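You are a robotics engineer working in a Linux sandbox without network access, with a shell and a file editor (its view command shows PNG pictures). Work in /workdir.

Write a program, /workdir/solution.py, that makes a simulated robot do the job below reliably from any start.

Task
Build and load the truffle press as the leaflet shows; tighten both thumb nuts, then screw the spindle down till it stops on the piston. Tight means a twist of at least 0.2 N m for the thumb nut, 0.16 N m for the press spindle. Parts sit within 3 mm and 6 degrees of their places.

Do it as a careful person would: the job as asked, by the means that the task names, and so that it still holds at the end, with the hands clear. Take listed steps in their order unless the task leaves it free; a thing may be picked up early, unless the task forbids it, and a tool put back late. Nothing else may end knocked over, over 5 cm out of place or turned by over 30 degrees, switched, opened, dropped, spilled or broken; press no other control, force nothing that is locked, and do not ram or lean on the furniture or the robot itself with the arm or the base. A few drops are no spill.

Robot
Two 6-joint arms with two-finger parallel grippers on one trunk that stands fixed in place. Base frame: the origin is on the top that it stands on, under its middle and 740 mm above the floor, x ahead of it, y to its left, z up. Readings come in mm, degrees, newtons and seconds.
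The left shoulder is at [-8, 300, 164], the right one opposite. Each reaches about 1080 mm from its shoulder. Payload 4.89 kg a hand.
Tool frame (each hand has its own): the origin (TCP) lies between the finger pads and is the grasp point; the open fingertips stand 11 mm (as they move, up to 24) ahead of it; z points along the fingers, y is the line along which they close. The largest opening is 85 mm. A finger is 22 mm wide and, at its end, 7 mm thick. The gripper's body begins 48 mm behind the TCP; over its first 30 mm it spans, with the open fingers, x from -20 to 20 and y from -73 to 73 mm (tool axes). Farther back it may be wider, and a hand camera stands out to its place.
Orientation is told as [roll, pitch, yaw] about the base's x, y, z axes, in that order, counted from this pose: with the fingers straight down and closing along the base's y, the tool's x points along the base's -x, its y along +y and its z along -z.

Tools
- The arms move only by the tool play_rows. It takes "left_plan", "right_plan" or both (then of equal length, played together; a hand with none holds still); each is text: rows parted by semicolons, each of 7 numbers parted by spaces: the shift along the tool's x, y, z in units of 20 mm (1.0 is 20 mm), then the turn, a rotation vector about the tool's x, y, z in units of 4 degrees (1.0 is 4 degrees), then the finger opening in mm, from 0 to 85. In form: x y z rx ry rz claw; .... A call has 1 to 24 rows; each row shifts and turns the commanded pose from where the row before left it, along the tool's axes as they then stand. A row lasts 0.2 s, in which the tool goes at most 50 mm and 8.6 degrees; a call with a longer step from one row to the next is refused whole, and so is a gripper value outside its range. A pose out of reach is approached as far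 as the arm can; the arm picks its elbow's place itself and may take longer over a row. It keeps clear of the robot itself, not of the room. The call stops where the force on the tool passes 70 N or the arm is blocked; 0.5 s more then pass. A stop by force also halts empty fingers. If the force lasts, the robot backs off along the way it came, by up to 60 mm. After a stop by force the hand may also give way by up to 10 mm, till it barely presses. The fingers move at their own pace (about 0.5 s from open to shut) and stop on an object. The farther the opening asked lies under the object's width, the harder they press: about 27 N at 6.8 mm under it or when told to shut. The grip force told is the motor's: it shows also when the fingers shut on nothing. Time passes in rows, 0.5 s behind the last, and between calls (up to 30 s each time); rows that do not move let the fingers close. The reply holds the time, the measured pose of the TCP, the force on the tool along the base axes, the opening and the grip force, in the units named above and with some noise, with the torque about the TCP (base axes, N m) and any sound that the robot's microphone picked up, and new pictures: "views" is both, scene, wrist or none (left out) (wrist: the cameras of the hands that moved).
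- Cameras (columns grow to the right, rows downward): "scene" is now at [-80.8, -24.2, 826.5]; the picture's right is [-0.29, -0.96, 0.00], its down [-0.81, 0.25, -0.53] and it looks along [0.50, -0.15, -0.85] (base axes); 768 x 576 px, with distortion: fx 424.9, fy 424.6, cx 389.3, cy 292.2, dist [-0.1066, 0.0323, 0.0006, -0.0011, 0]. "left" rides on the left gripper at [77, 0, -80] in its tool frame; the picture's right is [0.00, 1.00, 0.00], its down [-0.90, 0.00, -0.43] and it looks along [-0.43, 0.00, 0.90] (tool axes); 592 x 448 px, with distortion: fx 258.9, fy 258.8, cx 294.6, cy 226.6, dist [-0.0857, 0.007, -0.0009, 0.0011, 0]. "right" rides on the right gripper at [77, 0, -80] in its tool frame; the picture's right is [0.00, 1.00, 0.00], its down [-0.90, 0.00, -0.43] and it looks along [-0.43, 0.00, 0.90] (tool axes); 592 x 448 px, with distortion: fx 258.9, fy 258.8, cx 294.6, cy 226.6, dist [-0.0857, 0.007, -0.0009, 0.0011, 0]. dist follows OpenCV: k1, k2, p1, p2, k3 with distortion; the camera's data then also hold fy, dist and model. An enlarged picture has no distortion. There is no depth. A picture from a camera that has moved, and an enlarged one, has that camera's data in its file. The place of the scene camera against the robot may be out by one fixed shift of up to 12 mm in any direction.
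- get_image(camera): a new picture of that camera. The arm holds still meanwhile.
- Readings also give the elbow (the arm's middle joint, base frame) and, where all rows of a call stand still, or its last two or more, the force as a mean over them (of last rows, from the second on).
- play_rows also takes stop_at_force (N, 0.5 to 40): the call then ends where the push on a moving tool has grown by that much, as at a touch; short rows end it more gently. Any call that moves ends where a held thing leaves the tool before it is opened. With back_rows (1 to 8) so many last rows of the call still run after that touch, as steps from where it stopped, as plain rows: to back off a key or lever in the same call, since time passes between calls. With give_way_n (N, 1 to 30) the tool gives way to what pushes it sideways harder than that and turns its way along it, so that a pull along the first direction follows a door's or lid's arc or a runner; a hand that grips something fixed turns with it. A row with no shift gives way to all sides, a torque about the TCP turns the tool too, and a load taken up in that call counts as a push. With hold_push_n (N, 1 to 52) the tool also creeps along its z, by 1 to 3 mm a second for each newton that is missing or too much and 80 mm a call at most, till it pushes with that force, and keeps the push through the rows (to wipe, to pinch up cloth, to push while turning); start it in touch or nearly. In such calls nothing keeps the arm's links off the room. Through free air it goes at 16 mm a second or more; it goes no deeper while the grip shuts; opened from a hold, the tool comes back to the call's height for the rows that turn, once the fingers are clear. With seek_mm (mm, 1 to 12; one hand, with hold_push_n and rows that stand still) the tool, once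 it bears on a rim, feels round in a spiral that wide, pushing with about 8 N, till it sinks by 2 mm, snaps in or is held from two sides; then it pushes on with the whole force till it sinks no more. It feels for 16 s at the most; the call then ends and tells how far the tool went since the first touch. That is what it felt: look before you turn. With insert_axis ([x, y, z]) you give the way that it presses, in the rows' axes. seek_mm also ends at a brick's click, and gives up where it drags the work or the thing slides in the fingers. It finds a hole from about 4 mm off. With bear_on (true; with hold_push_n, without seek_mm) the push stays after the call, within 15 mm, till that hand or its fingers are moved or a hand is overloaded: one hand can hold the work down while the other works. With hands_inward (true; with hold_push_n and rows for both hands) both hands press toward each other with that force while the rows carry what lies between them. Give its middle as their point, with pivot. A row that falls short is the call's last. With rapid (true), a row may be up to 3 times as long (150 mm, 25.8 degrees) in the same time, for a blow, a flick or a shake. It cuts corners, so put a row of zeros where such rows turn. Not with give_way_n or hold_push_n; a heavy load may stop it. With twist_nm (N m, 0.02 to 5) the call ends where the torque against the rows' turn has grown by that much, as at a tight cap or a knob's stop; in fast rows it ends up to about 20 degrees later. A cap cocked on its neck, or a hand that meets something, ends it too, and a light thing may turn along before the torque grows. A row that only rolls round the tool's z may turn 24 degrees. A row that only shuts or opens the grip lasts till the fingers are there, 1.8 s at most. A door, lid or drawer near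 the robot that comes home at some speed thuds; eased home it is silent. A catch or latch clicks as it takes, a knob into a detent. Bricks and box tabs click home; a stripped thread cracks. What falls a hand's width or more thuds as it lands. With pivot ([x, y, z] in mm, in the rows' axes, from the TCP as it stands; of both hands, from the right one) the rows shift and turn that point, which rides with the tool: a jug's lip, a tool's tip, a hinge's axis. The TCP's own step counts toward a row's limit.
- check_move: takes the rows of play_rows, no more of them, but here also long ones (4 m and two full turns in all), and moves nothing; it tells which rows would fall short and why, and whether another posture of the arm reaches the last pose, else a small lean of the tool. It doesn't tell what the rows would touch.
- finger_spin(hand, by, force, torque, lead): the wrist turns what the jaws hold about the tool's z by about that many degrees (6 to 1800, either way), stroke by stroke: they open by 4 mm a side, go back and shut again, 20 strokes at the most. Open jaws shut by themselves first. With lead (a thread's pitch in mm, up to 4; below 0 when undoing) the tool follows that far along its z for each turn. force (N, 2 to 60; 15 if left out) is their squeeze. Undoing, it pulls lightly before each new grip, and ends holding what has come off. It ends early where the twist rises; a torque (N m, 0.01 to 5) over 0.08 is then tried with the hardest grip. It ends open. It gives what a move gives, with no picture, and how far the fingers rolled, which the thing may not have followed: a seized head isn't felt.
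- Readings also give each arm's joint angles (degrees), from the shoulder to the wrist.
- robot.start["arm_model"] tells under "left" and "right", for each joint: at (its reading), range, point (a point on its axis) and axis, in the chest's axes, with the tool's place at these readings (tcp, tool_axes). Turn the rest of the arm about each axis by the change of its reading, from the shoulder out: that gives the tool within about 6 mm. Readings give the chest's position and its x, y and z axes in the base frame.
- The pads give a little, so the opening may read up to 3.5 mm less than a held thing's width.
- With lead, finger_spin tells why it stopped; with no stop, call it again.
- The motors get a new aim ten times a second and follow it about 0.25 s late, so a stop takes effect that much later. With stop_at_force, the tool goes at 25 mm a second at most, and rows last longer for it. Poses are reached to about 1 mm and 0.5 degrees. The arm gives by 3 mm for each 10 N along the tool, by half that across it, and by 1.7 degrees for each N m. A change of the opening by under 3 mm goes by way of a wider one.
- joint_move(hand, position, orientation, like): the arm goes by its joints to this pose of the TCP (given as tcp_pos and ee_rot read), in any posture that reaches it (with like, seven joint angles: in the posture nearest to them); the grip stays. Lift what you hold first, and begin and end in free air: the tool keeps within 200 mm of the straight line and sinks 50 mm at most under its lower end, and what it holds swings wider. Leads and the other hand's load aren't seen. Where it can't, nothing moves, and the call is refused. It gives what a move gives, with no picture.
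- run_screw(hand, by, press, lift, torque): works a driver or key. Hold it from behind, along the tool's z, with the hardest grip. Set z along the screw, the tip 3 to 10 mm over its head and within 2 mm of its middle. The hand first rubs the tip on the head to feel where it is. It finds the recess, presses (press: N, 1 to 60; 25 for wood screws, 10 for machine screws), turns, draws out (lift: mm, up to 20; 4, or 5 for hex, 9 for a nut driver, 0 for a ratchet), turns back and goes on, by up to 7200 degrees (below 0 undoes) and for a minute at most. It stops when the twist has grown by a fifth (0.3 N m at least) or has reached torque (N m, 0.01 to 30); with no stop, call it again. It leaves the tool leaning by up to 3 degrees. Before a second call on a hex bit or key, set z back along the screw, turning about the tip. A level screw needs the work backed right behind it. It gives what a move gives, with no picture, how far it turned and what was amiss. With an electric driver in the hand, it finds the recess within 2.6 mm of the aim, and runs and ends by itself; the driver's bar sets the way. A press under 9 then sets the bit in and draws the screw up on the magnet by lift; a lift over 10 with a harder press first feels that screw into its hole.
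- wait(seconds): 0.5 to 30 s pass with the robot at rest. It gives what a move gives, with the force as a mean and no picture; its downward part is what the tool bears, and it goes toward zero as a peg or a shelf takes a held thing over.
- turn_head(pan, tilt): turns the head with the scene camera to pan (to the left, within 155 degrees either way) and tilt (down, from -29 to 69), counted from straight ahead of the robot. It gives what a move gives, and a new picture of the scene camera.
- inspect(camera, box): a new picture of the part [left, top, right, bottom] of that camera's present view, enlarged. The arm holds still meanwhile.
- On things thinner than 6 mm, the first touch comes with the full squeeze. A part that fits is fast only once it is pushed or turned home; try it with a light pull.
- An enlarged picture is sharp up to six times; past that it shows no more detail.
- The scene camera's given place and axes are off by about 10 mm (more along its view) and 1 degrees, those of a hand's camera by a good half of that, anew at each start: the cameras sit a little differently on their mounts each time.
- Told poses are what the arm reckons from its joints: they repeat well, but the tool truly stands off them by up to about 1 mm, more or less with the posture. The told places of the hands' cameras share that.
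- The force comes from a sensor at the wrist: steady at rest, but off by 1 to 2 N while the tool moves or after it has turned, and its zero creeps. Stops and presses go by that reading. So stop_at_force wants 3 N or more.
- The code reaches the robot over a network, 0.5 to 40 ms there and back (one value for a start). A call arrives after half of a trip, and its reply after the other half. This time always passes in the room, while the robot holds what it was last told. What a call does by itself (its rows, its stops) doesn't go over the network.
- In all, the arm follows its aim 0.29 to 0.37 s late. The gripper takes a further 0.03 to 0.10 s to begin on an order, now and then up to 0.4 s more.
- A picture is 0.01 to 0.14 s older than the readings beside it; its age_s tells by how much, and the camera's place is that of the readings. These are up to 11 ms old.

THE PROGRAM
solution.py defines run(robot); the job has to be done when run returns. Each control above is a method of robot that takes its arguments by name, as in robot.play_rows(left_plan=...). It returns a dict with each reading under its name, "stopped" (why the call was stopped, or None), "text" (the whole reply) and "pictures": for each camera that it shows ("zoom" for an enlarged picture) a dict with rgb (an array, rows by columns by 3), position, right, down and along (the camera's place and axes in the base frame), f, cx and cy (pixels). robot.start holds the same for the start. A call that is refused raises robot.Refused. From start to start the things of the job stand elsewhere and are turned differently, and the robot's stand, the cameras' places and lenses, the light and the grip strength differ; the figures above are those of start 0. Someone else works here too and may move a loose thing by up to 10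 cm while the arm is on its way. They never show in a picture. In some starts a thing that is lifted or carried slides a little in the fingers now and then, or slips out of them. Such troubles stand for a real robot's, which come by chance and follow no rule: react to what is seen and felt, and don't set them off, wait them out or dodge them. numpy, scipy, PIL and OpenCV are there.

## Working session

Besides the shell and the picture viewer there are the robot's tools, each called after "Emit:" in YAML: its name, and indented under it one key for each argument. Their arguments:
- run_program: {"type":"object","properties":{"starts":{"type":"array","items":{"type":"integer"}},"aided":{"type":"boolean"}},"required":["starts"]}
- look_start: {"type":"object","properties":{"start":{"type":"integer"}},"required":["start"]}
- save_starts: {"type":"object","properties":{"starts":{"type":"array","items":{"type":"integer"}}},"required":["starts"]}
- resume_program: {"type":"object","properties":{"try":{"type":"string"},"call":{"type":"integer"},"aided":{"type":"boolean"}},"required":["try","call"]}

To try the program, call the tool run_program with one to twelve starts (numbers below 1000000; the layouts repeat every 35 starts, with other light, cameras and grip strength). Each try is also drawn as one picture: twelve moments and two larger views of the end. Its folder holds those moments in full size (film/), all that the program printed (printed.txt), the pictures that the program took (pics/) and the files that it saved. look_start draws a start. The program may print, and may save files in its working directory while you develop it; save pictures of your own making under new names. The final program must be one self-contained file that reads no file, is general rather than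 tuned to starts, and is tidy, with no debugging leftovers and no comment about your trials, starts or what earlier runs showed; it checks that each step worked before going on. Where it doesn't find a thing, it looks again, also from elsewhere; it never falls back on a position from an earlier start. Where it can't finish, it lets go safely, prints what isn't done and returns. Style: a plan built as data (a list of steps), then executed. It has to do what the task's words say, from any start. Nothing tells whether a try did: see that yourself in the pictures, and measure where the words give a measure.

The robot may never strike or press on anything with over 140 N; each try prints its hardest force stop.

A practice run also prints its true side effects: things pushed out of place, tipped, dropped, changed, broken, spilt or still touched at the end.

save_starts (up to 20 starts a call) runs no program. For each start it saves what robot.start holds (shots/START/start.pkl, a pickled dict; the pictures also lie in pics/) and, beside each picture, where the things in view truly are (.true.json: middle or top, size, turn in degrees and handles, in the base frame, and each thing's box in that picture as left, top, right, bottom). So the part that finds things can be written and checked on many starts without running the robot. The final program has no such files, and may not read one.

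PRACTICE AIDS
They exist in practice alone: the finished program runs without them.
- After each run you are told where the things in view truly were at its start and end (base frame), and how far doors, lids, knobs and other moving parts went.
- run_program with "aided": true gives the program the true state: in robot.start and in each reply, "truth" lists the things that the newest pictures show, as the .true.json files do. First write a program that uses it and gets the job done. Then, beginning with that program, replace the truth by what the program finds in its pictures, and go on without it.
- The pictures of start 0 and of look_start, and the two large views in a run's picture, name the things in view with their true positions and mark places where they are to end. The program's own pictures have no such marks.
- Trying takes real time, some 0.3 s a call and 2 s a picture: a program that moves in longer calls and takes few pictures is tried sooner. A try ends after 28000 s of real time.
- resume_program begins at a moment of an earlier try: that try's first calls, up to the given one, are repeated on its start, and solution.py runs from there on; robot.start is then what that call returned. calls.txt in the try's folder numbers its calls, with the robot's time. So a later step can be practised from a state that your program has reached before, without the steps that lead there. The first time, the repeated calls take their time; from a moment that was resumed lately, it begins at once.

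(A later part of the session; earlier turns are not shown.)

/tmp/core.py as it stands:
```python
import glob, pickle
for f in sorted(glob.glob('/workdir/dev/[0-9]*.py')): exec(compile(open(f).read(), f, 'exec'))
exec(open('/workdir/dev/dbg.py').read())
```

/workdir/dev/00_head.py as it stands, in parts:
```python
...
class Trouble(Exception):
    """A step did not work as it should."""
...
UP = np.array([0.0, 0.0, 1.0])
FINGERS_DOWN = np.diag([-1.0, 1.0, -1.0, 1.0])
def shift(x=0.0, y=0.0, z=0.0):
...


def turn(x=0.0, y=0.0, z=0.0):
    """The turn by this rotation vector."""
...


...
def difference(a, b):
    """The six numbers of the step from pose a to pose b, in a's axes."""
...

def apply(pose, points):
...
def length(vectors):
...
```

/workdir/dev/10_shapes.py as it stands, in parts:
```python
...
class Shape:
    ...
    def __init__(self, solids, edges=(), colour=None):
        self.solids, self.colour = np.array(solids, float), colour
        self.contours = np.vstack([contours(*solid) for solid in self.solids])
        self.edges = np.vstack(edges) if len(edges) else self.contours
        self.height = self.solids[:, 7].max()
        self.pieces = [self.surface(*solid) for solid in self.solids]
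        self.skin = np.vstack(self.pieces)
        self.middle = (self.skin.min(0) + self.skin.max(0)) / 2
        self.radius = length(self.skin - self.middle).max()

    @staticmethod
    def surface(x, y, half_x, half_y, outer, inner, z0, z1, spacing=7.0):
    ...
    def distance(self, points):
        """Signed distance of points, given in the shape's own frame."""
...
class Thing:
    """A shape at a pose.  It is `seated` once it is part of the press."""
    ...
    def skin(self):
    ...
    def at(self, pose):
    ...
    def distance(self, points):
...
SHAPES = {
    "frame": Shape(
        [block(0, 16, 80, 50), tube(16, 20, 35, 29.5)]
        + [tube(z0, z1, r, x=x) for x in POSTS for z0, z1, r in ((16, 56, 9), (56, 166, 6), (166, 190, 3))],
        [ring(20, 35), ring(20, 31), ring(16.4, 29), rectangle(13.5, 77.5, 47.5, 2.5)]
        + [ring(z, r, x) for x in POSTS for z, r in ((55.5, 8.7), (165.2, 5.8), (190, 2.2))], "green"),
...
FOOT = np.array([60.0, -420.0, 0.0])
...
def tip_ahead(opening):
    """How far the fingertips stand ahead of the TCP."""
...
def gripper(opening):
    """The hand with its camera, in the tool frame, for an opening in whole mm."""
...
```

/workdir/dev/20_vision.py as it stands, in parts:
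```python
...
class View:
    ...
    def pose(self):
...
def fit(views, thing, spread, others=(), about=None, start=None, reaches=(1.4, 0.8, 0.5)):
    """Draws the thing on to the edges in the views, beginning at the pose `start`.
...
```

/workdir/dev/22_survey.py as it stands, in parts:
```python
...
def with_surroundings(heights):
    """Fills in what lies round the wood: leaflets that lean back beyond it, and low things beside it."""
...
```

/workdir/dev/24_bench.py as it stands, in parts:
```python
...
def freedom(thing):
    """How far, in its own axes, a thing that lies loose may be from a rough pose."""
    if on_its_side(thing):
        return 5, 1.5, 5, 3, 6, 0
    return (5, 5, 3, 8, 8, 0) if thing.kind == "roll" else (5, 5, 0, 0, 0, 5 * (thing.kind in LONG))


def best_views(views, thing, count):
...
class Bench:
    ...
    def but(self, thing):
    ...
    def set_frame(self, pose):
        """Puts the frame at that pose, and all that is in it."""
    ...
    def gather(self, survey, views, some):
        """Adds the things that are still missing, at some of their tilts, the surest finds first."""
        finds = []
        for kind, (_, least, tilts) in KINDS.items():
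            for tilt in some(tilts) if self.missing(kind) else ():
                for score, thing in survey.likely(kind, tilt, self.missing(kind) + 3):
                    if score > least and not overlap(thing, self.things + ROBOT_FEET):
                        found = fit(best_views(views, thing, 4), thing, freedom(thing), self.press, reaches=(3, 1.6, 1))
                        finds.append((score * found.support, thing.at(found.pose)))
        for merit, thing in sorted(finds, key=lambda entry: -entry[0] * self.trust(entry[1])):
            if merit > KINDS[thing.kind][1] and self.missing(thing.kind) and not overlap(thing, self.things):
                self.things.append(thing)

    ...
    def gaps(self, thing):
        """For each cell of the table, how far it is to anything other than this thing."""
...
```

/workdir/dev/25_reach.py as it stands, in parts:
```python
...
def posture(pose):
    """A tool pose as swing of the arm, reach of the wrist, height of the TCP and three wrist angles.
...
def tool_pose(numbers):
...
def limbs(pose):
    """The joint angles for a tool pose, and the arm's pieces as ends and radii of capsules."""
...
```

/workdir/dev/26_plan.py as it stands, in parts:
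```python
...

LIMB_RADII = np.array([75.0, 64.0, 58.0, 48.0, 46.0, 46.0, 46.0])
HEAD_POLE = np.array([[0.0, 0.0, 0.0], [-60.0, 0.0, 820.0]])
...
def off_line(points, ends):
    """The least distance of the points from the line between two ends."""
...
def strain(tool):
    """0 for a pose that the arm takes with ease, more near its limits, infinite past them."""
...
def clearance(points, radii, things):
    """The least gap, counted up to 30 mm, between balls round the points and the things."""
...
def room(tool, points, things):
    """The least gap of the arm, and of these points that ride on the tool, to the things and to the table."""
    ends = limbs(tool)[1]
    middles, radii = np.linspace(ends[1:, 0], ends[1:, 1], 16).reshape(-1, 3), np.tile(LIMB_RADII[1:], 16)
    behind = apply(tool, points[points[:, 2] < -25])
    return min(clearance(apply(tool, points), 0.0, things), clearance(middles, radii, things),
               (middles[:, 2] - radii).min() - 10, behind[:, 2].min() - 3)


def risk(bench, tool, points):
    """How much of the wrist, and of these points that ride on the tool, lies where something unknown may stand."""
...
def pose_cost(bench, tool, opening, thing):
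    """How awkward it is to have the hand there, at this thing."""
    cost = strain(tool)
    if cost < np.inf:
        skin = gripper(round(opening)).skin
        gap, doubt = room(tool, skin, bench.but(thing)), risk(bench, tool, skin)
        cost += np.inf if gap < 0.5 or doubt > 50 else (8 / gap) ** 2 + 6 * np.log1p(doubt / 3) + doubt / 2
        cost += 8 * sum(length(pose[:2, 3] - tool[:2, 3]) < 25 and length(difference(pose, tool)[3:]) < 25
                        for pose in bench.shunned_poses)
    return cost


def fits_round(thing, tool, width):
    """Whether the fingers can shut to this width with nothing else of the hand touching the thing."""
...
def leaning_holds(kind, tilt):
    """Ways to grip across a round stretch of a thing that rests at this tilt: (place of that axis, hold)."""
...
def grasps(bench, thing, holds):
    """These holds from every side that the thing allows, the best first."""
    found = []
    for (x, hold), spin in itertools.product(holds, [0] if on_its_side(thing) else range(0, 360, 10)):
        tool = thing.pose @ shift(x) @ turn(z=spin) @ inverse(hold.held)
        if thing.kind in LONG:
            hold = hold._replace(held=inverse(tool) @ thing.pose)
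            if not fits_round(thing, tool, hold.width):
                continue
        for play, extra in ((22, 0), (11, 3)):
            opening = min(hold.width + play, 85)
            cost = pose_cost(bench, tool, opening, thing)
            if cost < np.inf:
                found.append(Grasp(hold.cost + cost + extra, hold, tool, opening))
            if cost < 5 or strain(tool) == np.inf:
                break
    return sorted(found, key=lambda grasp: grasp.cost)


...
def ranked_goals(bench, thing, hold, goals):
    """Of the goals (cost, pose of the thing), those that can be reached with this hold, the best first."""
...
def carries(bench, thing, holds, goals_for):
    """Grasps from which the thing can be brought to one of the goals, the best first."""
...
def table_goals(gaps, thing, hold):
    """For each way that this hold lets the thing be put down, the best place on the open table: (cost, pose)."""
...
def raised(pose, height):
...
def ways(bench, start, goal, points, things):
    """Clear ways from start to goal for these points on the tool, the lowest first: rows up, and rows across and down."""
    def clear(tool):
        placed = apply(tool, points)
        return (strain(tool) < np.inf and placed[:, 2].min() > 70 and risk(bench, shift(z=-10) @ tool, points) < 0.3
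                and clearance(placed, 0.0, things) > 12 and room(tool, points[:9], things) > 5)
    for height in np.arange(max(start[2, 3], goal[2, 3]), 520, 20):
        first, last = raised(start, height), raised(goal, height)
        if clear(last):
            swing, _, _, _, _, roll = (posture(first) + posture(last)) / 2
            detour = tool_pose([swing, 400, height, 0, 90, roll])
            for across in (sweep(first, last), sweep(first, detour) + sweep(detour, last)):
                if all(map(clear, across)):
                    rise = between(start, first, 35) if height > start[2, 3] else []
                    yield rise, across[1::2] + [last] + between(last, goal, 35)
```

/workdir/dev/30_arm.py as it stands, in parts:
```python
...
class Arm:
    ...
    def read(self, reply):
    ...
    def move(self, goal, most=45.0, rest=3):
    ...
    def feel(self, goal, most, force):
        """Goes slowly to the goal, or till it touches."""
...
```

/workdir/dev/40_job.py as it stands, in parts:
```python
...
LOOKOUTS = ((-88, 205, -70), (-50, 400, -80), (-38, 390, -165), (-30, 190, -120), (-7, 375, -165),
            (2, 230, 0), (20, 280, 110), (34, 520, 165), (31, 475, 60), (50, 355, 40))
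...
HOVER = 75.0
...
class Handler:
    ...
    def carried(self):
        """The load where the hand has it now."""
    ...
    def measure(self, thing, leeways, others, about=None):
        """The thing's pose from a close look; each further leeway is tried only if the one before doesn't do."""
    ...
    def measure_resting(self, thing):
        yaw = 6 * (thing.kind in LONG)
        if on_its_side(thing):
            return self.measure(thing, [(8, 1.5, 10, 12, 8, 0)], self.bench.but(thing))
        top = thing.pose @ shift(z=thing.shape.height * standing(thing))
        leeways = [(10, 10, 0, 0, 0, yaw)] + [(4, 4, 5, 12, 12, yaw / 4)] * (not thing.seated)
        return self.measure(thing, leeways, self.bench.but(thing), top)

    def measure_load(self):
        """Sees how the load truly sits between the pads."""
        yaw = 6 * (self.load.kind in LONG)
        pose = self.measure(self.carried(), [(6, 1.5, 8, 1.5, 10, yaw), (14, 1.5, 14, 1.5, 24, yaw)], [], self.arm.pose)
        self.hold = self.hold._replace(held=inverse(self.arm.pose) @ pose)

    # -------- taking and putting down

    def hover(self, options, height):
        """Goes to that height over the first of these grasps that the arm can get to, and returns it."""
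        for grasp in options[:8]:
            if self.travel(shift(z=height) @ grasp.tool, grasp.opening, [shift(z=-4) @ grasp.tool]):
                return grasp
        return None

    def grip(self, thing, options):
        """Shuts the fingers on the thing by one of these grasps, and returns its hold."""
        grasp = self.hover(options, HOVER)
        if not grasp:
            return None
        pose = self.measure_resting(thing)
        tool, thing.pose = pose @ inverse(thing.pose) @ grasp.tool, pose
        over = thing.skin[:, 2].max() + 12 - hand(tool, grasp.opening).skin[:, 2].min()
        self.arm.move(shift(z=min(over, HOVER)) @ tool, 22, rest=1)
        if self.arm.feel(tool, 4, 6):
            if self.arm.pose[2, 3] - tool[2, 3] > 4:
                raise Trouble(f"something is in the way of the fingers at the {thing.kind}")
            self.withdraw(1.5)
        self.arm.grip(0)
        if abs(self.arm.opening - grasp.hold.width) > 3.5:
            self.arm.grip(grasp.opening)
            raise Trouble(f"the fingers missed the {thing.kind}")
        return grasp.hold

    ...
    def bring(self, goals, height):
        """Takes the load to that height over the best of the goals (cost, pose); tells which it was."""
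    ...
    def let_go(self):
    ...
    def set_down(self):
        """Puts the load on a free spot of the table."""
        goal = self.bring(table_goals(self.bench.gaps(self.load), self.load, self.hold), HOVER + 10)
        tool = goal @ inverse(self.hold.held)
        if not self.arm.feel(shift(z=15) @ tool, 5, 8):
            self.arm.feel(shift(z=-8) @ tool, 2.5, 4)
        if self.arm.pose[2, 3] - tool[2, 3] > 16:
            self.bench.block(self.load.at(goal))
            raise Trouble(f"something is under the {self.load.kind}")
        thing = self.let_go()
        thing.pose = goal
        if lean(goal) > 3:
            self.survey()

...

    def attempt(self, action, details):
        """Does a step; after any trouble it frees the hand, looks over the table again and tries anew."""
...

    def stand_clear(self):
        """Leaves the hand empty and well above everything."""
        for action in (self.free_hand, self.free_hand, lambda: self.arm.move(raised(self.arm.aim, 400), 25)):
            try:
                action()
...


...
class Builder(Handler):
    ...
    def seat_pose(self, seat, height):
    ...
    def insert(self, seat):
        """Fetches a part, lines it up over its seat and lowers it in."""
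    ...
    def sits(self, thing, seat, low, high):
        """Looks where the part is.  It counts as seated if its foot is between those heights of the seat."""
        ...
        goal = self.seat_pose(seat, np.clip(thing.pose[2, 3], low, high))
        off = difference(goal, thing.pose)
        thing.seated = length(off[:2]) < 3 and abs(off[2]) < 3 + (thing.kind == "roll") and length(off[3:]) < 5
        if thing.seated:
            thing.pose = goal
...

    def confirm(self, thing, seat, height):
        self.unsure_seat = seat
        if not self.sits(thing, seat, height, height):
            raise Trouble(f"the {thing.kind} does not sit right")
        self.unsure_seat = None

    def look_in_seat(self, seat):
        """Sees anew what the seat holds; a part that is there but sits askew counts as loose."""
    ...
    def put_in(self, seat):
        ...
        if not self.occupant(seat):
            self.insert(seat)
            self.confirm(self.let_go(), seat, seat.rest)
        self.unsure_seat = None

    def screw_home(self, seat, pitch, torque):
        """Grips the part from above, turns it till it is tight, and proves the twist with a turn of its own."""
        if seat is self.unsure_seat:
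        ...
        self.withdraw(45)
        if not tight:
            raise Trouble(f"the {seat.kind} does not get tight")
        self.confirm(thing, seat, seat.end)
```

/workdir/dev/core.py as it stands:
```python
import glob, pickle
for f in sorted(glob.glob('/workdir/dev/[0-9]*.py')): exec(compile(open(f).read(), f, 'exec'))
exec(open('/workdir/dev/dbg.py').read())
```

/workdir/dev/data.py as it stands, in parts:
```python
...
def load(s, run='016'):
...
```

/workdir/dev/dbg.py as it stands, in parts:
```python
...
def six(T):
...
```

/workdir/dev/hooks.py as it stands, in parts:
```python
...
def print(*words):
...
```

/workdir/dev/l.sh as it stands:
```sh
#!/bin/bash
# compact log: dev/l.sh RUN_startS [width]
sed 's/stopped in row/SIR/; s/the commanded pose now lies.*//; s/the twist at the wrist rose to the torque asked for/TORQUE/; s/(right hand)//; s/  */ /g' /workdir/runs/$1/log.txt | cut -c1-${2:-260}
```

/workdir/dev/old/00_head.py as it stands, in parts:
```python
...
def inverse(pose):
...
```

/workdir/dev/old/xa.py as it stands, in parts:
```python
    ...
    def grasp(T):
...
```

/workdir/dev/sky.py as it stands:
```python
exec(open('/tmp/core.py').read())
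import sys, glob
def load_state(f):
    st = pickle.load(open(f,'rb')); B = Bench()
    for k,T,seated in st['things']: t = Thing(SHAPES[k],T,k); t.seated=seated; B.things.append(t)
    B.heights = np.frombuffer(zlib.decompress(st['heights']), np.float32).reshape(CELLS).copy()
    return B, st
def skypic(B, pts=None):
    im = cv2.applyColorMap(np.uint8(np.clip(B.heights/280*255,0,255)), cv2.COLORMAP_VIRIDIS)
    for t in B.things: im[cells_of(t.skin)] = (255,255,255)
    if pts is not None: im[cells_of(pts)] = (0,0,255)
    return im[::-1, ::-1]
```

```bash
cd /workdir; dev/l.sh 024_start1 200; python3 dev/mont.py /tmp/m.png 3 0.7 $(ls runs/024_start1/pics/*.png | tail -7)
```

```text
opt 10.975052164662806 [ 215.04 -485.03 151.43 -180. -40. 173.78] 34.0 [-53.36 -7.7 151.43 180. -40. 80. ]
opt 10.975052164662806 [ 215.07 -483.67 151.43 -180. -40. -176.22] 34.0 [-52. -7.82 151.43 180. -40. 90. ]
opt 10.975052164662806 [ 214.86 -482.32 151.43 -180. -40. -166.22] 34.0 [ -50.64 -7.7 151.43 -180. -40. 100. ]
opt 10.975052164662806 [ 215.07 -483.67 151.43 180. 40. 3.78] 34.0 [ -52. -7.82 151.43 -180. 40. -90. ]
opt 10.975052164662806 [ 214.86 -482.32 151.43 180. 40. 13.78] 34.0 [-50.64 -7.7 151.43 180. 40. -80. ]
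opt 10.975052164662806 [ 215.04 -485.03 151.43 180. 40. -6.22] 34.0 [ -53.36 -7.7 151.43 -180. 40. -100. ]
 [31] 47.8 play_r21 [215.3 -485.6 226.3] [-0.3 39.9 -6.4] F[0.3 -1.1 -0.7] M[0.1 0.1 -0.16] o34.1 g0.1 the right upper arm leant on something, up to 15 N
 FIT[32] frame s0.88 d[-0.11 -4.98 0. 0. 0. -2.74] at [ 208.81 -432.08 0. 0. 0. 91.05] err [ 0.81 0.92 -0. ] true tilt 0 yaw 91.0
 [33] 49.1 play_r2 [217.5 -485.3 226.0] [0.0 40.4 -8.9] F[0.5 -0.8 -0.5] M[0.04 0.13 -0.12] o34.1 g0.1 the right upper arm leant on something, up to 12 N
 [34] 53.8 play_r20 {'stop_at_force': 6} [217.2 -485.0 152.0] [-0.1 40.3 -8.9] F[0.1 -0.1 0.0] M[0.03 -0.01 0.01] o34.1 g0.1 the right upper arm leant on something, up to 11 N
 [35] 55.0 play_r2 [217.3 -485.9 152.3] [-0.4 39.9 -9.1] F[0.2 -2.7 1.1] M[-0.05 0.02 0.16] o11.5 g30.4 
 [36] 56.8 play_r6 [216.7 -484.7 155.9] [-1.0 39.6 -9.7] F[0.8 0.0 -15.8] M[-0.61 -0.16 -0.09] o12.0 g30.9 the right upper arm leant on something, up to 8 N
 TRUTH press frame [210.0, -433.0, 97.0] 89.0 2
 [38] 58.5 play_r5 [217.4 -484.9 168.1] [-0.1 39.9 -9.1] F[0.2 -0.2 -17.1] M[-0.79 -0.08 -0.05] o12.0 g31.0 
 TRUTH press frame [210.0, -432.0, 110.0] 89.0 1
 [40] 61.0 play_r9 [217.4 -485.5 187.8] [-0.1 39.9 -9.0] F[0.0 0.4 -16.9] M[-0.88 -0.12 0.03] o12.0 g31.1 
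 TRUTH press frame [210.0, -433.0, 129.0] 89.0 1
 [42] 64.4 play_r14 [218.0 -485.5 227.5] [0.1 40.2 -8.9] F[0.1 -0.2 -17.8] M[-0.92 -0.12 0.0] o12.5 g30.8 
 TRUTH press frame [211.0, -434.0, 169.0] 89.0 2
 [44] 66.7 play_r8 [258.7 -485.6 227.7] [-0.1 40.0 -9.0] F[-0.4 0.2 -16.6] M[-0.87 -0.16 0.0] o12.0 g31.1 
 [45] 68.3 play_r5 [218.6 -485.8 227.8] [-0.1 40.0 -9.0] F[0.2 -0.3 -17.0] M[-0.81 -0.09 -0.01] o12.0 g30.9 
 TRUTH press frame [211.0, -434.0, 169.0] 90.0 1
 [47] 70.4 play_r7 {'stop_at_force': 10} [218.6 -486.3 212.8] [0.0 40.0 -9.0] F[-0.6 0.1 -16.3] M[-0.88 -0.21 -0.01] o12.0 g30.9 
 [48] 72.4 play_r7 {'stop_at_force': 10} [218.8 -485.8 198.4] [0.0 40.0 -9.0] F[0.1 0.0 -16.9] M[-0.85 -0.08 -0.01] o12.0 g31.4 
 [49] 74.4 play_r7 {'stop_at_force': 10} [218.9 -485.6 183.3] [0.0 40.0 -9.0] F[0.0 0.0 -16.8] M[-0.84 -0.11 0.02] o12.0 g30.5 
 [50] 76.5 play_r7 {'stop_at_force': 10} [218.9 -485.8 168.3] [0.0 40.0 -9.0] F[0.2 0.0 -17.1] M[-0.85 -0.05 -0.01] o12.0 g30.4 
 [51] 78.5 play_r7 {'stop_at_force': 10} [219.0 -486.0 155.0] [0.2 40.2 -8.8] F[1.0 -2.8 -12.1] M[-0.73 0.02 0.04] o12.0 g30.4 
 [52] 79.7 play_r6 {'stop_at_force': 10} [219.3 -486.6 154.3] [0.5 40.2 -8.6] F[0.6 -0.5 -16.2] M[-0.83 -0.11 -0.05] o12.0 g31.3 SIR 3 : TOUCH; 
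 TRUTH press frame [212.0, -434.0, 96.0] 90.0 1
```

View /tmp/m.png

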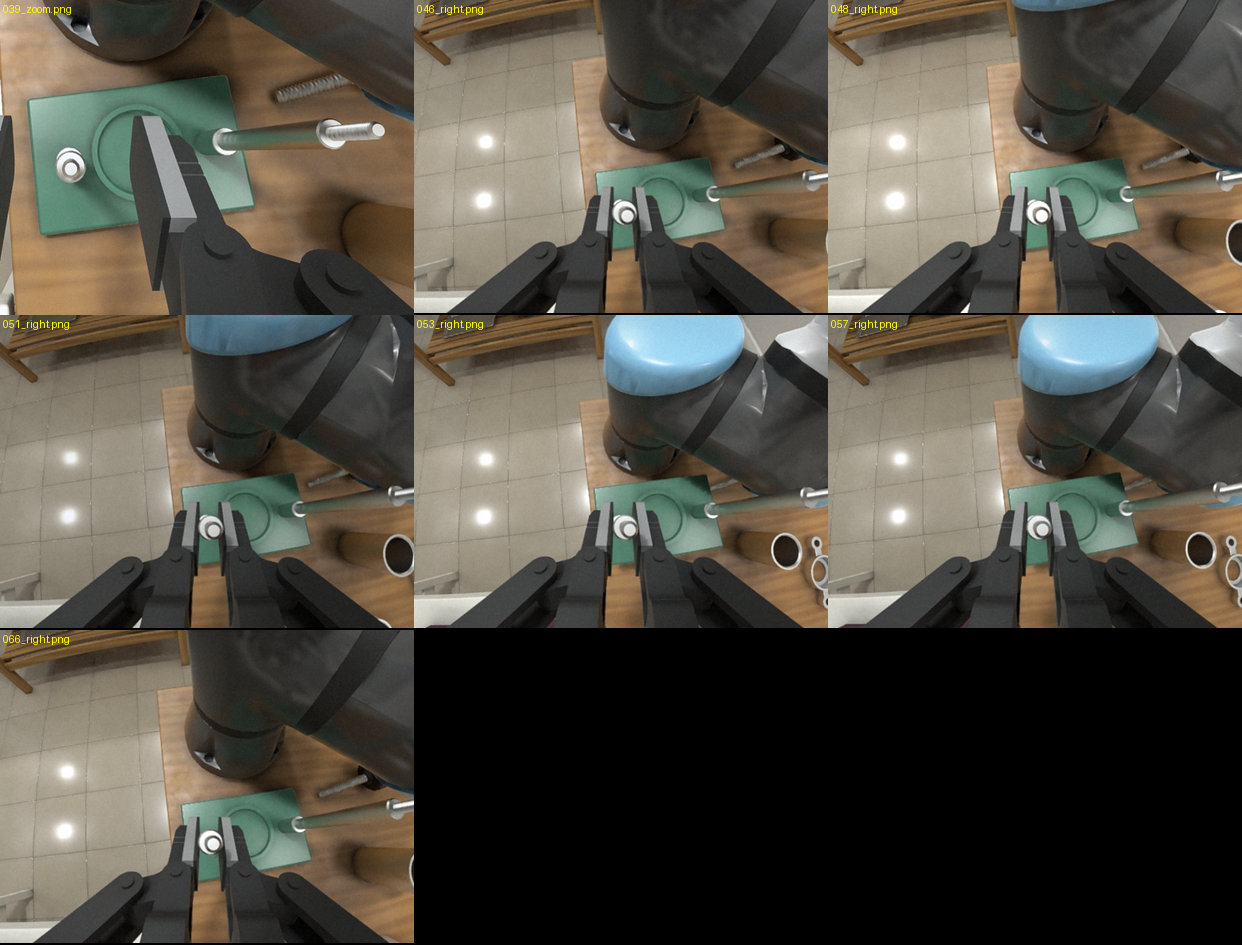

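```bash
cd /workdir; dev/l.sh 023_start1 300 | grep -E "leant|SURVEY" | cut -c1-330; cat > /tmp/t42.py <<'EOF'
exec(open('/workdir/dev/sky.py').read())
def P(pos, rpy):
    A=np.eye(4); A[:3,:3]=Rotation.from_euler('xyz',rpy,degrees=True).as_matrix(); return shift(*pos)@A@FINGERS_DOWN
for tool,f in ((P([215.3,-485.6,226.3],[-0.3,39.9,-6.4]), shift(208.5,-432.5,0)@turn(z=91)), (P([217.2,-485,152],[-0.1,40.3,-8.9]), shift(209.5,-433,0)@turn(z=89.5)),
   (P([214.1,-479.6,226.4],[0.2,40,34]), shift(204,-432,0)@turn(z=94))):
    j,e=limbs(tool); fr=Thing(SHAPES['frame'],f); print(j)
    post=apply(turn(z=-j[0]), apply(f,[[52,0,166],[52,0,190]])-FOOT); print(post)
    for k in (1,2): print(k, fr.distance(np.linspace(e[k,0],e[k,1],60)).min())
for sw,re,ro in LOOKOUTS:
    j,e=limbs(tool_pose([sw,re,330,0,90,ro])); fr=Thing(SHAPES['frame'],shift(201,-433,0)@turn(z=96)); print(sw, j[1].round(), [fr.distance(np.linspace(e[k,0],e[k,1],60)).min().round() for k in (1,2)])
EOF
python3 /tmp/t42.py; dev/l.sh 023_start1 130 | head -12; python3 -c "
import pickle; d=pickle.load(open('/workdir/shots/1/start.pkl','rb')); print(d['right_joint angles'], d['right_tcp_pos'])"
```

```text
 [5] 9.8 play_r21 [449.6 -555.1 330.0] [0.1 -0.1 126.9] F[-0.8 1.9 -3.5] M[-0.21 -0.25 0.13] o85.2 g0.1 the right upper arm leant on something, up to 18 N
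 SURVEY[28] 8 views 12s cam [-0.47 0.35 8.76 0.08 -0.2 -0.32] frame [ 204 -432 95]; piston [ 372 -358 12]; stand [ 460 -425 20]; holder [ 364 -140 9]; cup [ 413 -276 13]; barrel [ 289 -263 40]; die [211 -11 8]; nut [ 311 -378 8]; nut [ 169 -112 8]; roll [583 9 28]; crossbar [ 497 -225 7]; spindle [ 
[-39.5  -24.22 126.37  67.28 110.77 -26.62]
[[ 88.76 124.35 166.  ]
 [ 88.76 124.35 190.  ]]
1 82.76472758895099
2 83.80717138843937
[-40.3  -19.04 134.84  79.94 109.78 -24.98]
[[ 89.15 126.73 166.  ]
 [ 89.15 126.73 190.  ]]
1 83.14763983935477
2 83.85666476431108
[-22.69 -31.96 132.35  75.46 122.36 -49.28]
[[114.12  90.94 166.  ]
 [114.12  90.94 190.  ]]
1 108.12556273750268
2 117.44615832534754
-88 -41.0 [np.float64(28.0), np.float64(7.0)]
-50 -12.0 [np.float64(51.0), np.float64(52.0)]
-38 -14.0 [np.float64(77.0), np.float64(80.0)]
-30 -43.0 [np.float64(92.0), np.float64(99.0)]
-7 -16.0 [np.float64(124.0), np.float64(148.0)]
2 -37.0 [np.float64(131.0), np.float64(166.0)]
20 -30.0 [np.float64(135.0), np.float64(198.0)]
34 4.0 [np.float64(135.0), np.float64(220.0)]
31 -2.0 [np.float64(135.0), np.float64(215.0)]
50 -19.0 [np.float64(135.0), np.float64(240.0)]
 [1] 1.3 play_r3 [474.3 -10.1 340.3] [0.0 0.0 0.0] F[-0.2 0.4 0.0] M[-0.05 -0.03 0.02] o85.2 g0.0 
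 [2] 4.0 play_r10 [379.1 400.0 340.1] [-0.1 0.0 0.0] F[0.2 0.2 0.1] M[-0.03 0.02 0.01] o85.2 g0.0 
== [3] t=4.0 Done: left hand out of the way
 [5] 9.8 play_r21 [449.6 -555.1 330.0] [0.1 -0.1 126.9] F[-0.8 1.9 -3.5] M[-0.21 -0.25 0.13] o85.2 g0.1 the right upper arm leant 
 [8] 12.6 play_r11 [291.1 -399.3 329.5] [-0.2 -0.1 89.9] F[-0.8 0.7 -2.6] M[-0.05 -0.24 0.09] o85.2 g0.0 
 [11] 16.5 play_r16 [448.1 -332.3 329.8] [0.0 -0.1 157.8] F[-1.8 1.8 -4.3] M[-0.18 -0.41 0.14] o85.2 g0.1 
 [14] 22.1 play_r24 [284.9 -277.9 330.0] [-0.1 0.0 2.0] F[-0.1 -0.1 -0.2] M[0.03 -0.02 0.0] o85.2 g0.0 
 [15] 23.3 play_r3 [285.0 -277.9 330.0] [-0.1 0.0 2.0] F[-0.3 -0.1 -0.2] M[0.03 -0.05 0.0] o85.2 g0.1 
 [18] 27.4 play_r17 [276.8 -198.5 329.9] [-0.1 -0.2 -90.1] F[0.9 -1.4 2.9] M[0.16 0.23 -0.09] o85.2 g0.1 
 [21] 30.7 play_r13 [416.2 -18.3 329.8] [0.1 0.0 -131.0] F[0.5 -1.8 3.7] M[0.19 0.21 -0.13] o85.2 g0.0 
 [24] 35.4 play_r20 [398.6 -60.6 330.5] [0.1 0.2 -28.9] F[0.1 0.0 0.9] M[-0.01 0.05 -0.04] o85.2 g0.1 
 [27] 38.3 play_r11 [185.8 -62.5 330.1] [-0.1 -0.1 10.0] F[-0.1 0.2 -0.4] M[-0.01 -0.02 0.01] o85.2 g0.0 
[-30.7, -46.5, 0.0, 119.2, 72.7, 90.0, -30.8] [271.5, -389.5, 331.3]
```

```bash
cd /workdir; for s in 0 1 2 3 8 9 10 15; do echo $s $(stat -c %y runs/023_start$s/state003.pkl runs/023_start$s/log.txt runs/023_start$s/film.png 2>/dev/null| cut -c12-19); done; for s in 0 2 3 9 10 15; do echo "s$s seeks: $(grep -c seek_mm runs/023_start$s/log.txt) leant: $(grep -c leant runs/023_start$s/log.txt) heard: $(grep -o 'heard[^|]*' runs/023_start$s/log.txt | sort | uniq -c | tr '\n' ' ')"; done; for s in 0 2 3 9 10 15; do dev/l.sh 023_start$s 200 | grep -E "FIT.*inhand" | sed 's/ at .*err/ err/; s/true tilt/tt/; s/yaw.*//; s/inhand//' | sed "s/^/s$s/"; done | awk '{$2=""; print}' | sort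 -k2,2 | cut -c1-100
```

```text
0 10:20:32 11:00:13 00:00:00
1 10:20:30 10:44:52 00:00:00
2 10:20:55 11:05:14 00:00:00
3 10:20:56 11:16:51 00:00:00
8 10:20:55 10:21:20
9 10:20:49 11:01:42 00:00:00
10 10:20:33 11:02:36 00:00:00
15 10:20:32 11:09:27 00:00:00
s0 seeks: 0 leant: 0 heard: 
s2 seeks: 3 leant: 0 heard: 
s3 seeks: 0 leant: 0 heard: 
s9 seeks: 0 leant: 0 heard: 
s10 seeks: 2 leant: 0 heard: 
s15 seeks: 0 leant: 1 heard: 
s0  barrel s0.94 d[ 0.56 0.52 -1.24 0.06 -0.34 0. ] err [-0.18 0.54 1.1 ] tt 0
s10  barrel s0.90 d[ 0.33 0.73 -1.48 -0.39 -0.03 0. ] err [0.28 0.48 0.82] tt 0
s15  barrel s0.91 d[ 0.33 0.6 -0.41 0.01 0.03 0. ] err [ 0.83 0.81 -0.04] tt 0
s2  barrel s0.94 d[ 1.52 1.09 -1.46 0.19 -0.51 0. ] err [-1.77 -0.82 0.22] tt 0
s3  barrel s0.92 d[ 1.42 0.95 -2.2 -0.06 0.12 -0. ] err [ 0.15 -0.78 1.75] tt 0
s9  barrel s0.93 d[ 1.12 0.62 -0. -0.24 0.01 0. ] err [-1.08 -0.29 -0.25] tt 0
s0  crossbar s0.83 d[-0.02 0.4 -0.96 0.2 0.01 -2.01] err [-0.15 0.52 0.36] tt 0
s10  crossbar s0.83 d[ 0.87 0.73 -1.14 -0.18 0.16 0.19] err [-0. 0.73 0.93] tt 0
s15  crossbar s0.81 d[-0.19 0.51 -1.36 0.03 0.41 -2.81] err [-0.33 1.08 -0.04] tt 0
s2  crossbar s0.76 d[-0.14 0.79 -1.07 -0.17 -0.56 0.37] err [1.26 0.56 0.58] tt 0
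s3  crossbar s0.86 d[ 0.79 0.81 -1.5 -0.4 -0.04 -0.05] err [ 0.91 -0.89 1.7 ] tt 0
s9  crossbar s0.81 d[ 0.18 0.61 -0.42 0.28 -0.24 -3.5 ] err [-0.06 -0.91 -0.08] tt 1
s0  cup s0.85 d[ 0.27 0.45 0.12 -0.12 0.02 -0. ] err [-0.1 -0.43 0.52] tt 0
s10  cup s0.83 d[ 0.36 0.8 -0.36 -0.23 0.03 0. ] err [ 0.8 -0.99 1.5 ] tt 0
s15  cup s0.79 d[ 0.65 0.54 0.61 -0.22 0.11 -0. ] err [0.09 1.31 0.13] tt 0
s2  cup s0.81 d[ 0.68 1. -0.1 -0.13 -0.16 0. ] err [-0.57 -1.2 0.94] tt 0
s3  cup s0.83 d[ 1.07 0.99 -0.23 -0.02 -0.22 0. ] err [ 0.63 -0.78 1.57] tt 0
s9  cup s0.80 d[ 0.41 0.72 -0.06 -0. -0.18 -0. ] err [-0.3 -0.57 0.1 ] tt 0
s0  die s0.84 d[ 0.18 0.39 -0.69 -0.29 -0.1 0. ] err [-0.77 0.13 0.13] tt 0
s10  die s0.87 d[ 0.98 0.91 -1.14 0.04 -0.15 -0. ] err [ 0.22 -0.38 0.88] tt 0
s15  die s0.88 d[ 0.17 0.6 0.37 -0.07 -0.13 -0. ] err [0.01 0.38 0.17] tt 0
s2  die s0.82 d[-0.09 0.93 -1.51 -0.31 -0.64 0. ] err [-1.18 -1.93 -0.04] tt 1
s3  die s0.89 d[ 1.01 1.11 -1.34 0.24 -0.03 -0. ] err [ 0.9 -0.88 1.49] tt 0
s9  die s0.86 d[ 0.11 0.72 -1.44 -0.03 -0.32 0. ] err [-0.37 -0.85 -0.02] tt 0
s0  holder s0.89 d[ 0.89 0.38 -0.87 -0.16 -0.22 -0.13] err [0.01 0.09 1.19] tt 0
s10  holder s0.83 d[ 0.55 0.93 -0.58 0.37 0.09 0.41] err [0.62 0.2 1.4 ] tt 0
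s15  holder s0.92 d[-0.21 0.58 -0.9 0.01 0.09 0.15] err [-0.68 0.06 0.32] tt 0
s2  holder s0.87 d[ 0.69 1.01 -0.74 0.04 -0.27 -0.34] err [-0.36 -1.66 0.46] tt 0
s3  holder s0.88 d[ 0.71 0.91 -0.6 -0.06 -0.18 -0.23] err [ 1.13 -0.05 2.12] tt 1
s9  holder s0.88 d[ 0.78 0.53 -0.66 -0.47 -0.07 -0.24] err [0.07 0.95 0.97] tt 0
s0  nut s0.92 d[-0.06 0.5 -1.64 -0.12 -1.12 0. ] err [-0.35 0.68 0.16] tt 0
s0  nut s0.96 d[ 0.19 0.22 -1.09 -0.88 -1.22 0. ] err [-0.59 0.07 0. ] tt 2
s10  nut s0.87 d[ 0.69 0.54 -1.95 -0.86 -0.22 -0. ] err [ 0.21 -1.02 1.06] tt 2
s10  nut s0.96 d[ 0.73 0.52 -2.17 -0.86 0.58 -0. ] err [ 1.07 -0.79 1.27] tt 1
s15  nut s0.92 d[ 0.01 0.25 -1.34 -0.83 -0.61 -0. ] err [ 0.29 1.02 -0.04] tt 2
s15  nut s0.92 d[ 0.13 0.32 -0.84 -0.95 -0.1 0. ] err [ 0.14 -1. 0.25] tt 2
s2  nut s0.88 d[ 0.93 0.78 -2.28 -0.72 -0.32 0. ] err [-0.91 -1.8 0.48] tt 1
s2  nut s0.90 d[ 0.48 0.9 -1.97 -0.33 -0.25 -0. ] err [-0.71 -1.56 0.78] tt 1
s3  nut s0.93 d[ 0.44 0.92 -1.48 -0.31 -1.38 -0. ] err [ 0.95 1.63 -0.01] tt 0
s3  nut s0.96 d[ 0.87 0.58 -2.11 -1.21 -0.11 -0. ] err [ 0.77 -0.51 1.22] tt 2
s9  nut s0.90 d[ 0.38 0.52 -0.72 -0.69 0.16 -0. ] err [-0.46 -1.06 1.23] tt 1
s9  nut s0.92 d[ 0.62 0.54 -0.85 -0.44 -0.41 -0. ] err [-0.21 -0.22 0.26] tt 1
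s0  piston s0.87 d[ 0.46 0.31 -0.22 -0.46 0.71 0. ] err [-0.85 0.37 0.38] tt 0
s10  piston s0.84 d[-0.07 0.83 0.13 0.02 0.46 0. ] err [ 0.71 -0.42 1.33] tt 0
s15  piston s0.77 d[ 0.13 0.59 -0.35 -0.04 0.54 -0. ] err [-0.25 1. 0.71] tt 0
s2  piston s0.81 d[ 0.22 1.02 0.72 -0.07 1.07 -0. ] err [-1.06 -0.5 0.34] tt 1
s3  piston s0.70 d[ 0.12 1.02 -1.36 0.02 0.54 0. ] err [ 1.12 -1.08 1.02] tt 0
s9  piston s0.82 d[-0.24 0.61 -0.19 -0.28 1.35 0. ] err [-0.38 0.16 -0.04] tt 1
s0  roll s0.71 d[ 0.17 0.57 0.41 0.22 -2.05 -0. ] err [-0.06 1.02 0.46] tt 2
s10  roll s0.84 d[-0.98 0.78 -0.69 -0.26 4.34 0. ] err [-0.21 -0.99 0.94] tt 4
s15  roll s0.74 d[ 1.08 0.71 0.22 0.24 -1.69 -0. ] err [ 0.75 0.53 -0.56] tt 2
s2  roll s0.75 d[ 1.28 0.78 -0.22 -0.69 0. 0. ] err [-0.66 -1.06 -0.15] tt 1
s3  roll s0.77 d[-0.35 0.67 0.81 -0.99 0.56 -0. ] err [ 0.4 -1.15 1.74] tt 1
s9  roll s0.69 d[-0.01 0.32 1.24 -1.23 -1.96 -0. ] err [-0.4 0.38 -0.27] tt 2
s0  spindle s0.73 d[-0.14 0.58 2.96 0.94 -2.72 0. ] err [-0.1 0.08 0.44] tt 3
s10  spindle s0.64 d[ 0.42 0.43 -1.87 0.08 -0.1 0. ] err [-0.53 -1.74 0.9 ] tt 2
s15  spindle s0.82 d[-0.51 0.67 0.64 0.1 0.14 -0. ] err [1.1 0.85 0.19] tt 0
s2  spindle s0.64 d[-0.17 0.77 3.3 -0.07 0.39 -0. ] err [-1.12 -0.36 -1.41] tt 1
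s3  spindle s0.79 d[-1.41 0.91 2. -0.14 0.33 -0. ] err [-0.58 -1.2 1.35] tt 1
s9  spindle s0.63 d[-0.89 0.39 2.15 -0.21 2.24 0. ] err [ 0.92 -0.59 0.61] tt 2
```

```bash
cd /workdir; cp -r dev/[0-9]*.py dev/old/; python3 - <<'EOF'
def sub(p, *pairs):
    p='dev/'+p; s=open(p).read()
    for a,b in pairs:
        assert s.count(a)==1, (p,a,s.count(a)); s=s.replace(a,b)
    open(p,'w').write(s)
sub('10_shapes.py', ('''        self.radius = length(self.skin - self.middle).max()
''','''        self.radius = length(self.skin - self.middle).max()
        self.belly = shift(z=self.solids[self.solids[:, 4].argmax(), 6:].mean())
'''))
sub('24_bench.py', ('''        return 5, 1.5, 5, 3, 6, 0''','''        return 5, 1.5, 5, 6, 6, 0'''),
 ('''                        found = fit(best_views(views, thing, 4), thing, freedom(thing), self.press, reaches=(3, 1.6, 1))''',
  '''                        found = fit(best_views(views, thing, 4), thing, freedom(thing), self.press,
                                    thing.pose @ thing.shape.belly, reaches=(3, 1.6, 1))'''))
sub('26_plan.py', ("LIMB_RADII = np.array([75.0, 64.0,", "LIMB_RADII = np.array([75.0, 84.0,"),
 ('''    middles, radii = np.linspace(ends[1:, 0], ends[1:, 1], 16).reshape(-1, 3), np.tile(LIMB_RADII[1:], 16)
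''','''    ends[1] += 10 * UP
    middles, radii = np.linspace(ends[1:, 0], ends[1:, 1], 16).reshape(-1, 3), np.tile(LIMB_RADII[1:], 16)
'''),
 ('''        gap, doubt = room(tool, skin, bench.but(thing)), risk(bench, tool, skin)
''','''        gap, doubt = room(tool, skin, bench.but(thing)), risk(bench, tool, skin)
        if 0.5 < gap < 12:
            gap = min(gap, *(room(shift(z=up) @ tool, skin, bench.but(thing)) for up in (20, 40, 60)))
'''),
 ('''            if not fits_round(thing, tool, hold.width):
                continue
''','''            swings = thing.kind == "frame" and abs(hold.held[1, 0]) < 0.98
            if swings or not fits_round(thing, tool, hold.width):
                continue
'''),
 ('''    """These holds from every side that the thing allows, the best first."""
''','''    """These holds from every side that the thing allows, the best first.

    The heavy frame stays upright only if the fingers close along the line of its posts.
    """
'''),
 ('''        first, last = raised(start, height), raised(goal, height)
        if clear(last):
''','''        first, last = raised(start, height), raised(goal, height)
        if at_shoulder(first) or at_shoulder(last):
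            return
        if clear(last):
'''),
 ('''    def clear(tool):
        placed = apply(tool, points)
        return (strain(tool) < np.inf and placed[:, 2].min() > 70 and risk(bench, shift(z=-10) @ tool, points) < 0.3
                and clearance(placed, 0.0, things) > 12 and room(tool, points[:9], things) > 5)
''','''    def at_shoulder(tool):
        return off_line(apply(tool, points), limbs(tool)[1][1]) < 78

    def clear(tool):
        placed = apply(tool, points)
        return (strain(tool) < np.inf and placed[:, 2].min() > 70 and not at_shoulder(tool)
                and risk(bench, shift(z=-10) @ tool, points) < 0.3
                and clearance(placed, 0.0, things) > 12 and room(tool, points[:9], things) > 3)
'''))
sub('40_job.py',
 ('''            return self.measure(thing, [(8, 1.5, 10, 12, 8, 0)], self.bench.but(thing))''',
  '''            return self.measure(thing, [(8, 1.5, 10, 14, 8, 0)], self.bench.but(thing), thing.pose @ thing.shape.belly)'''),
 ('''        tool, thing.pose = pose @ inverse(thing.pose) @ grasp.tool, pose
''','''        tool, thing.pose = pose @ inverse(thing.pose) @ grasp.tool, pose
        if pose_cost(self.bench, tool, grasp.opening, thing) == np.inf:
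            return None
'''),
 ('''        """Puts the load on a free spot of the table."""
        goal = self.bring(table_goals(self.bench.gaps(self.load), self.load, self.hold), HOVER + 10)
''','''        """Puts the load on a free spot of the table, or else back where it was."""
        try:
            goal = self.bring(table_goals(self.bench.gaps(self.load), self.load, self.hold), HOVER)
        except Trouble:
            goal = self.bring([(0, self.load.pose)], HOVER)
'''),
 ('''        """Leaves the hand empty and well above everything."""
        for action in (self.free_hand, self.free_hand, lambda: self.arm.move(raised(self.arm.aim, 400), 25)):
''','''        """Leaves the hand empty and well above everything."""
        for action in (self.free_hand, self.lower_here, lambda: self.arm.move(raised(self.arm.aim, 400), 25)):
'''),
 ('''    def attempt(self, action, details):''','''    def lower_here(self):
        """The last resort with a load: straight down till something bears it."""
        if self.load:
            self.arm.feel(shift(z=-self.carried().skin[:, 2].min() - 5) @ self.arm.aim, 5, 5)
            self.let_go()

    def attempt(self, action, details):'''),
 ('''        off = difference(goal, thing.pose)
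        thing.seated = length(off[:2]) < 3 and abs(off[2]) < 3 + (thing.kind == "roll") and length(off[3:]) < 5
''','''        off = difference(goal @ thing.shape.belly, thing.pose @ thing.shape.belly)
        thing.seated = length(off[:2]) < 5 and abs(off[2]) < 6 and length(off[3:]) < 5
'''),
 ('''    def confirm(self, thing, seat, height):
        self.unsure_seat = seat
        if not self.sits(thing, seat, height, height):
            raise Trouble(f"the {thing.kind} does not sit right")
        self.unsure_seat = None

''',''),
 ('''            self.insert(seat)
            self.confirm(self.let_go(), seat, seat.rest)
''','''            self.insert(seat)
            self.unsure_seat = seat
            if not self.sits(self.let_go(), seat, seat.rest, seat.rest):
                raise Trouble(f"the {seat.kind} does not sit right")
'''),
 ('''        if not tight:
            raise Trouble(f"the {seat.kind} does not get tight")
        self.confirm(thing, seat, seat.end)
''','''        if not tight:
            raise Trouble(f"the {seat.kind} does not get tight")
        if abs(self.height_below() - thing.shape.height - seat.end) > 2.7:
            raise Trouble(f"the {seat.kind} has not gone all the way down")
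        thing.pose, self.unsure_seat = self.seat_pose(seat, seat.end), None
'''),
 ('''    # -------- taking and putting down
''','''    def height_below(self):
        """Feels with the shut fingertips how high the thing under them is."""
        above = self.arm.aim
        self.arm.grip(0)
        self.arm.feel(shift(z=-40) @ above, 2.5, 4)
        height = self.arm.pose[2, 3] - tip_ahead(0)
        self.arm.move(above, 12, rest=0)
        return height

    # -------- taking and putting down
'''),
 ('''        """Grips the part from above, turns it till it is tight, and proves the twist with a turn of its own."""''',
  '''        """Turns the part from above till it is tight, proves the twist with a slow turn, and feels how far down it is."""'''))
EOF
cat > /tmp/t43.py <<'EOF'
exec(open('/workdir/dev/sky.py').read())
B,st=load_state('/workdir/runs/023_start1/state028.pkl'); B.heights=with_surroundings(B.heights); B.set_frame(shift(201,-433,0)@turn(z=96))
for sw,re,ro in LOOKOUTS: print(sw, room(tool_pose([sw,re,330,0,90,ro]), gripper(85).skin[:9], B.things).round(), end='; ')
f=B.frame; gaps=B.gaps(f); t0=time.time()
opts=carries(B,f,leaning_holds('frame',0),lambda h: table_goals(gaps,f,h)); print(len(opts), time.time()-t0)
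for g in opts[:4]:
    print('grasp', g.cost, six(inverse(f.pose)@g.tool), posture(g.tool), bool(next(ways(B, st['aim'], shift(z=75)@g.tool, gripper(85).skin, B.things), None)))
    for c,goal in ranked_goals(B,f,g.hold,table_goals(gaps,f,g.hold))[:5]:
        pts=np.vstack([gripper(12).skin, apply(g.hold.held, f.shape.skin)])
        w=next(ways(B,g.tool,shift(z=75)@goal@inverse(g.hold.held),pts,B.but(f)),None)
        print('   goal',round(c,1),six(goal), w and w[1][0][2,3]-g.tool[2,3], clearance(f.at(goal).skin,0,B.but(f)))
EOF
python3 /tmp/t43.py
```

```text
-88 -55.0; -50 -32.0; -38 -7.0; -30 8.0; Traceback (most recent call last):
  File "/tmp/t43.py", line 3, in <module>
    for sw,re,ro in LOOKOUTS: print(sw, room(tool_pose([sw,re,330,0,90,ro]), gripper(85).skin[:9], B.things).round(), end='; ')
                                        ^^^^^^^^^^^^^^^^^^^^^^^^^^^^^^^^^^^^^^^^^^^^^^^^^^^^^^^^^^^^^^^^^^^^^^^^^^
AttributeError: 'float' object has no attribute 'round'
```

```bash
cd /workdir; sed -i 's/room(tool_pose(\[sw,re,330,0,90,ro\]), gripper(85).skin\[:9\], B.things).round()/round(room(tool_pose([sw,re,330,0,90,ro]), gripper(85).skin[:9], B.things))/' /tmp/t43.py; python3 /tmp/t43.py
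```

```text
-88 -55; -50 -32; -38 -7; -30 8; -7 30; 2 30; 20 30; 34 30; 31 30; 50 30; 31 5.470018148422241
grasp 10.975052164662806 [-53.36  -7.7  151.43 180.   -40.    80.  ] [-38.69 289.09 151.43  34.6  111.46 -27.93] False
   goal 5.4 [ 240. -140.    0.    0.    0.   60.] None -1.6855988798595352
   goal 6.1 [ 250. -150.    0.    0.    0.  -80.] None 1.2160574379743956
   goal 6.6 [ 260. -110.    0.    0.    0. -120.] None -1.6622000134348873
   goal 10.1 [ 260. -130.    0.    0.    0. -100.] None -1.4045798126573192
   goal 10.9 [ 240. -140.    0.    0.    0.   80.] None 8.02116289055131
grasp 10.975052164662806 [-52.    -7.82 151.43 180.   -40.    90.  ] [-34.15 282.39 151.43  32.67 114.49 -32.87] False
   goal 5.4 [ 240. -140.    0.    0.    0.   60.] None -1.6855988798595352
   goal 6.1 [ 250. -150.    0.    0.    0.  -80.] None 1.2160574379743956
   goal 6.6 [ 260. -110.    0.    0.    0. -120.] None -1.6622000134348873
   goal 10.1 [ 260. -130.    0.    0.    0. -100.] None -1.4045798126573192
   goal 10.9 [ 240. -140.    0.    0.    0.   80.] None 8.02116289055131
grasp 10.975052164662806 [-50.64  -7.7  151.43 180.   -40.   100.  ] [-29.85 273.01 151.43  30.3  117.47 -38.28] True
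   goal 5.4 [ 240. -140.    0.    0.    0.   60.] None -1.6855988798595352
   goal 6.6 [ 260. -110.    0.    0.    0. -120.] None -1.6622000134348873
   goal 6.9 [ 250. -150.    0.    0.    0.  -80.] None 1.2160574379743956
   goal 10.0 [ 260. -130.    0.    0.    0. -100.] None -1.4045798126573192
   goal 10.9 [ 240. -140.    0.    0.    0.   80.] None 8.02116289055131
grasp 10.975052164662806 [ -52.     -7.82  151.43 -180.     40.    -90.  ] [-34.15 282.39 151.43  32.67 114.49 147.13] False
   goal 5.4 [ 240. -140.    0.    0.    0.   60.] None -1.6855988798595352
   goal 6.1 [ 250. -150.    0.    0.    0.  -80.] None 1.2160574379743956
   goal 6.6 [ 260. -110.    0.    0.    0. -120.] None -1.6622000134348873
   goal 10.1 [ 260. -130.    0.    0.    0. -100.] None -1.4045798126573192
   goal 10.9 [ 240. -140.    0.    0.    0.   80.] None 8.02116289055131
```

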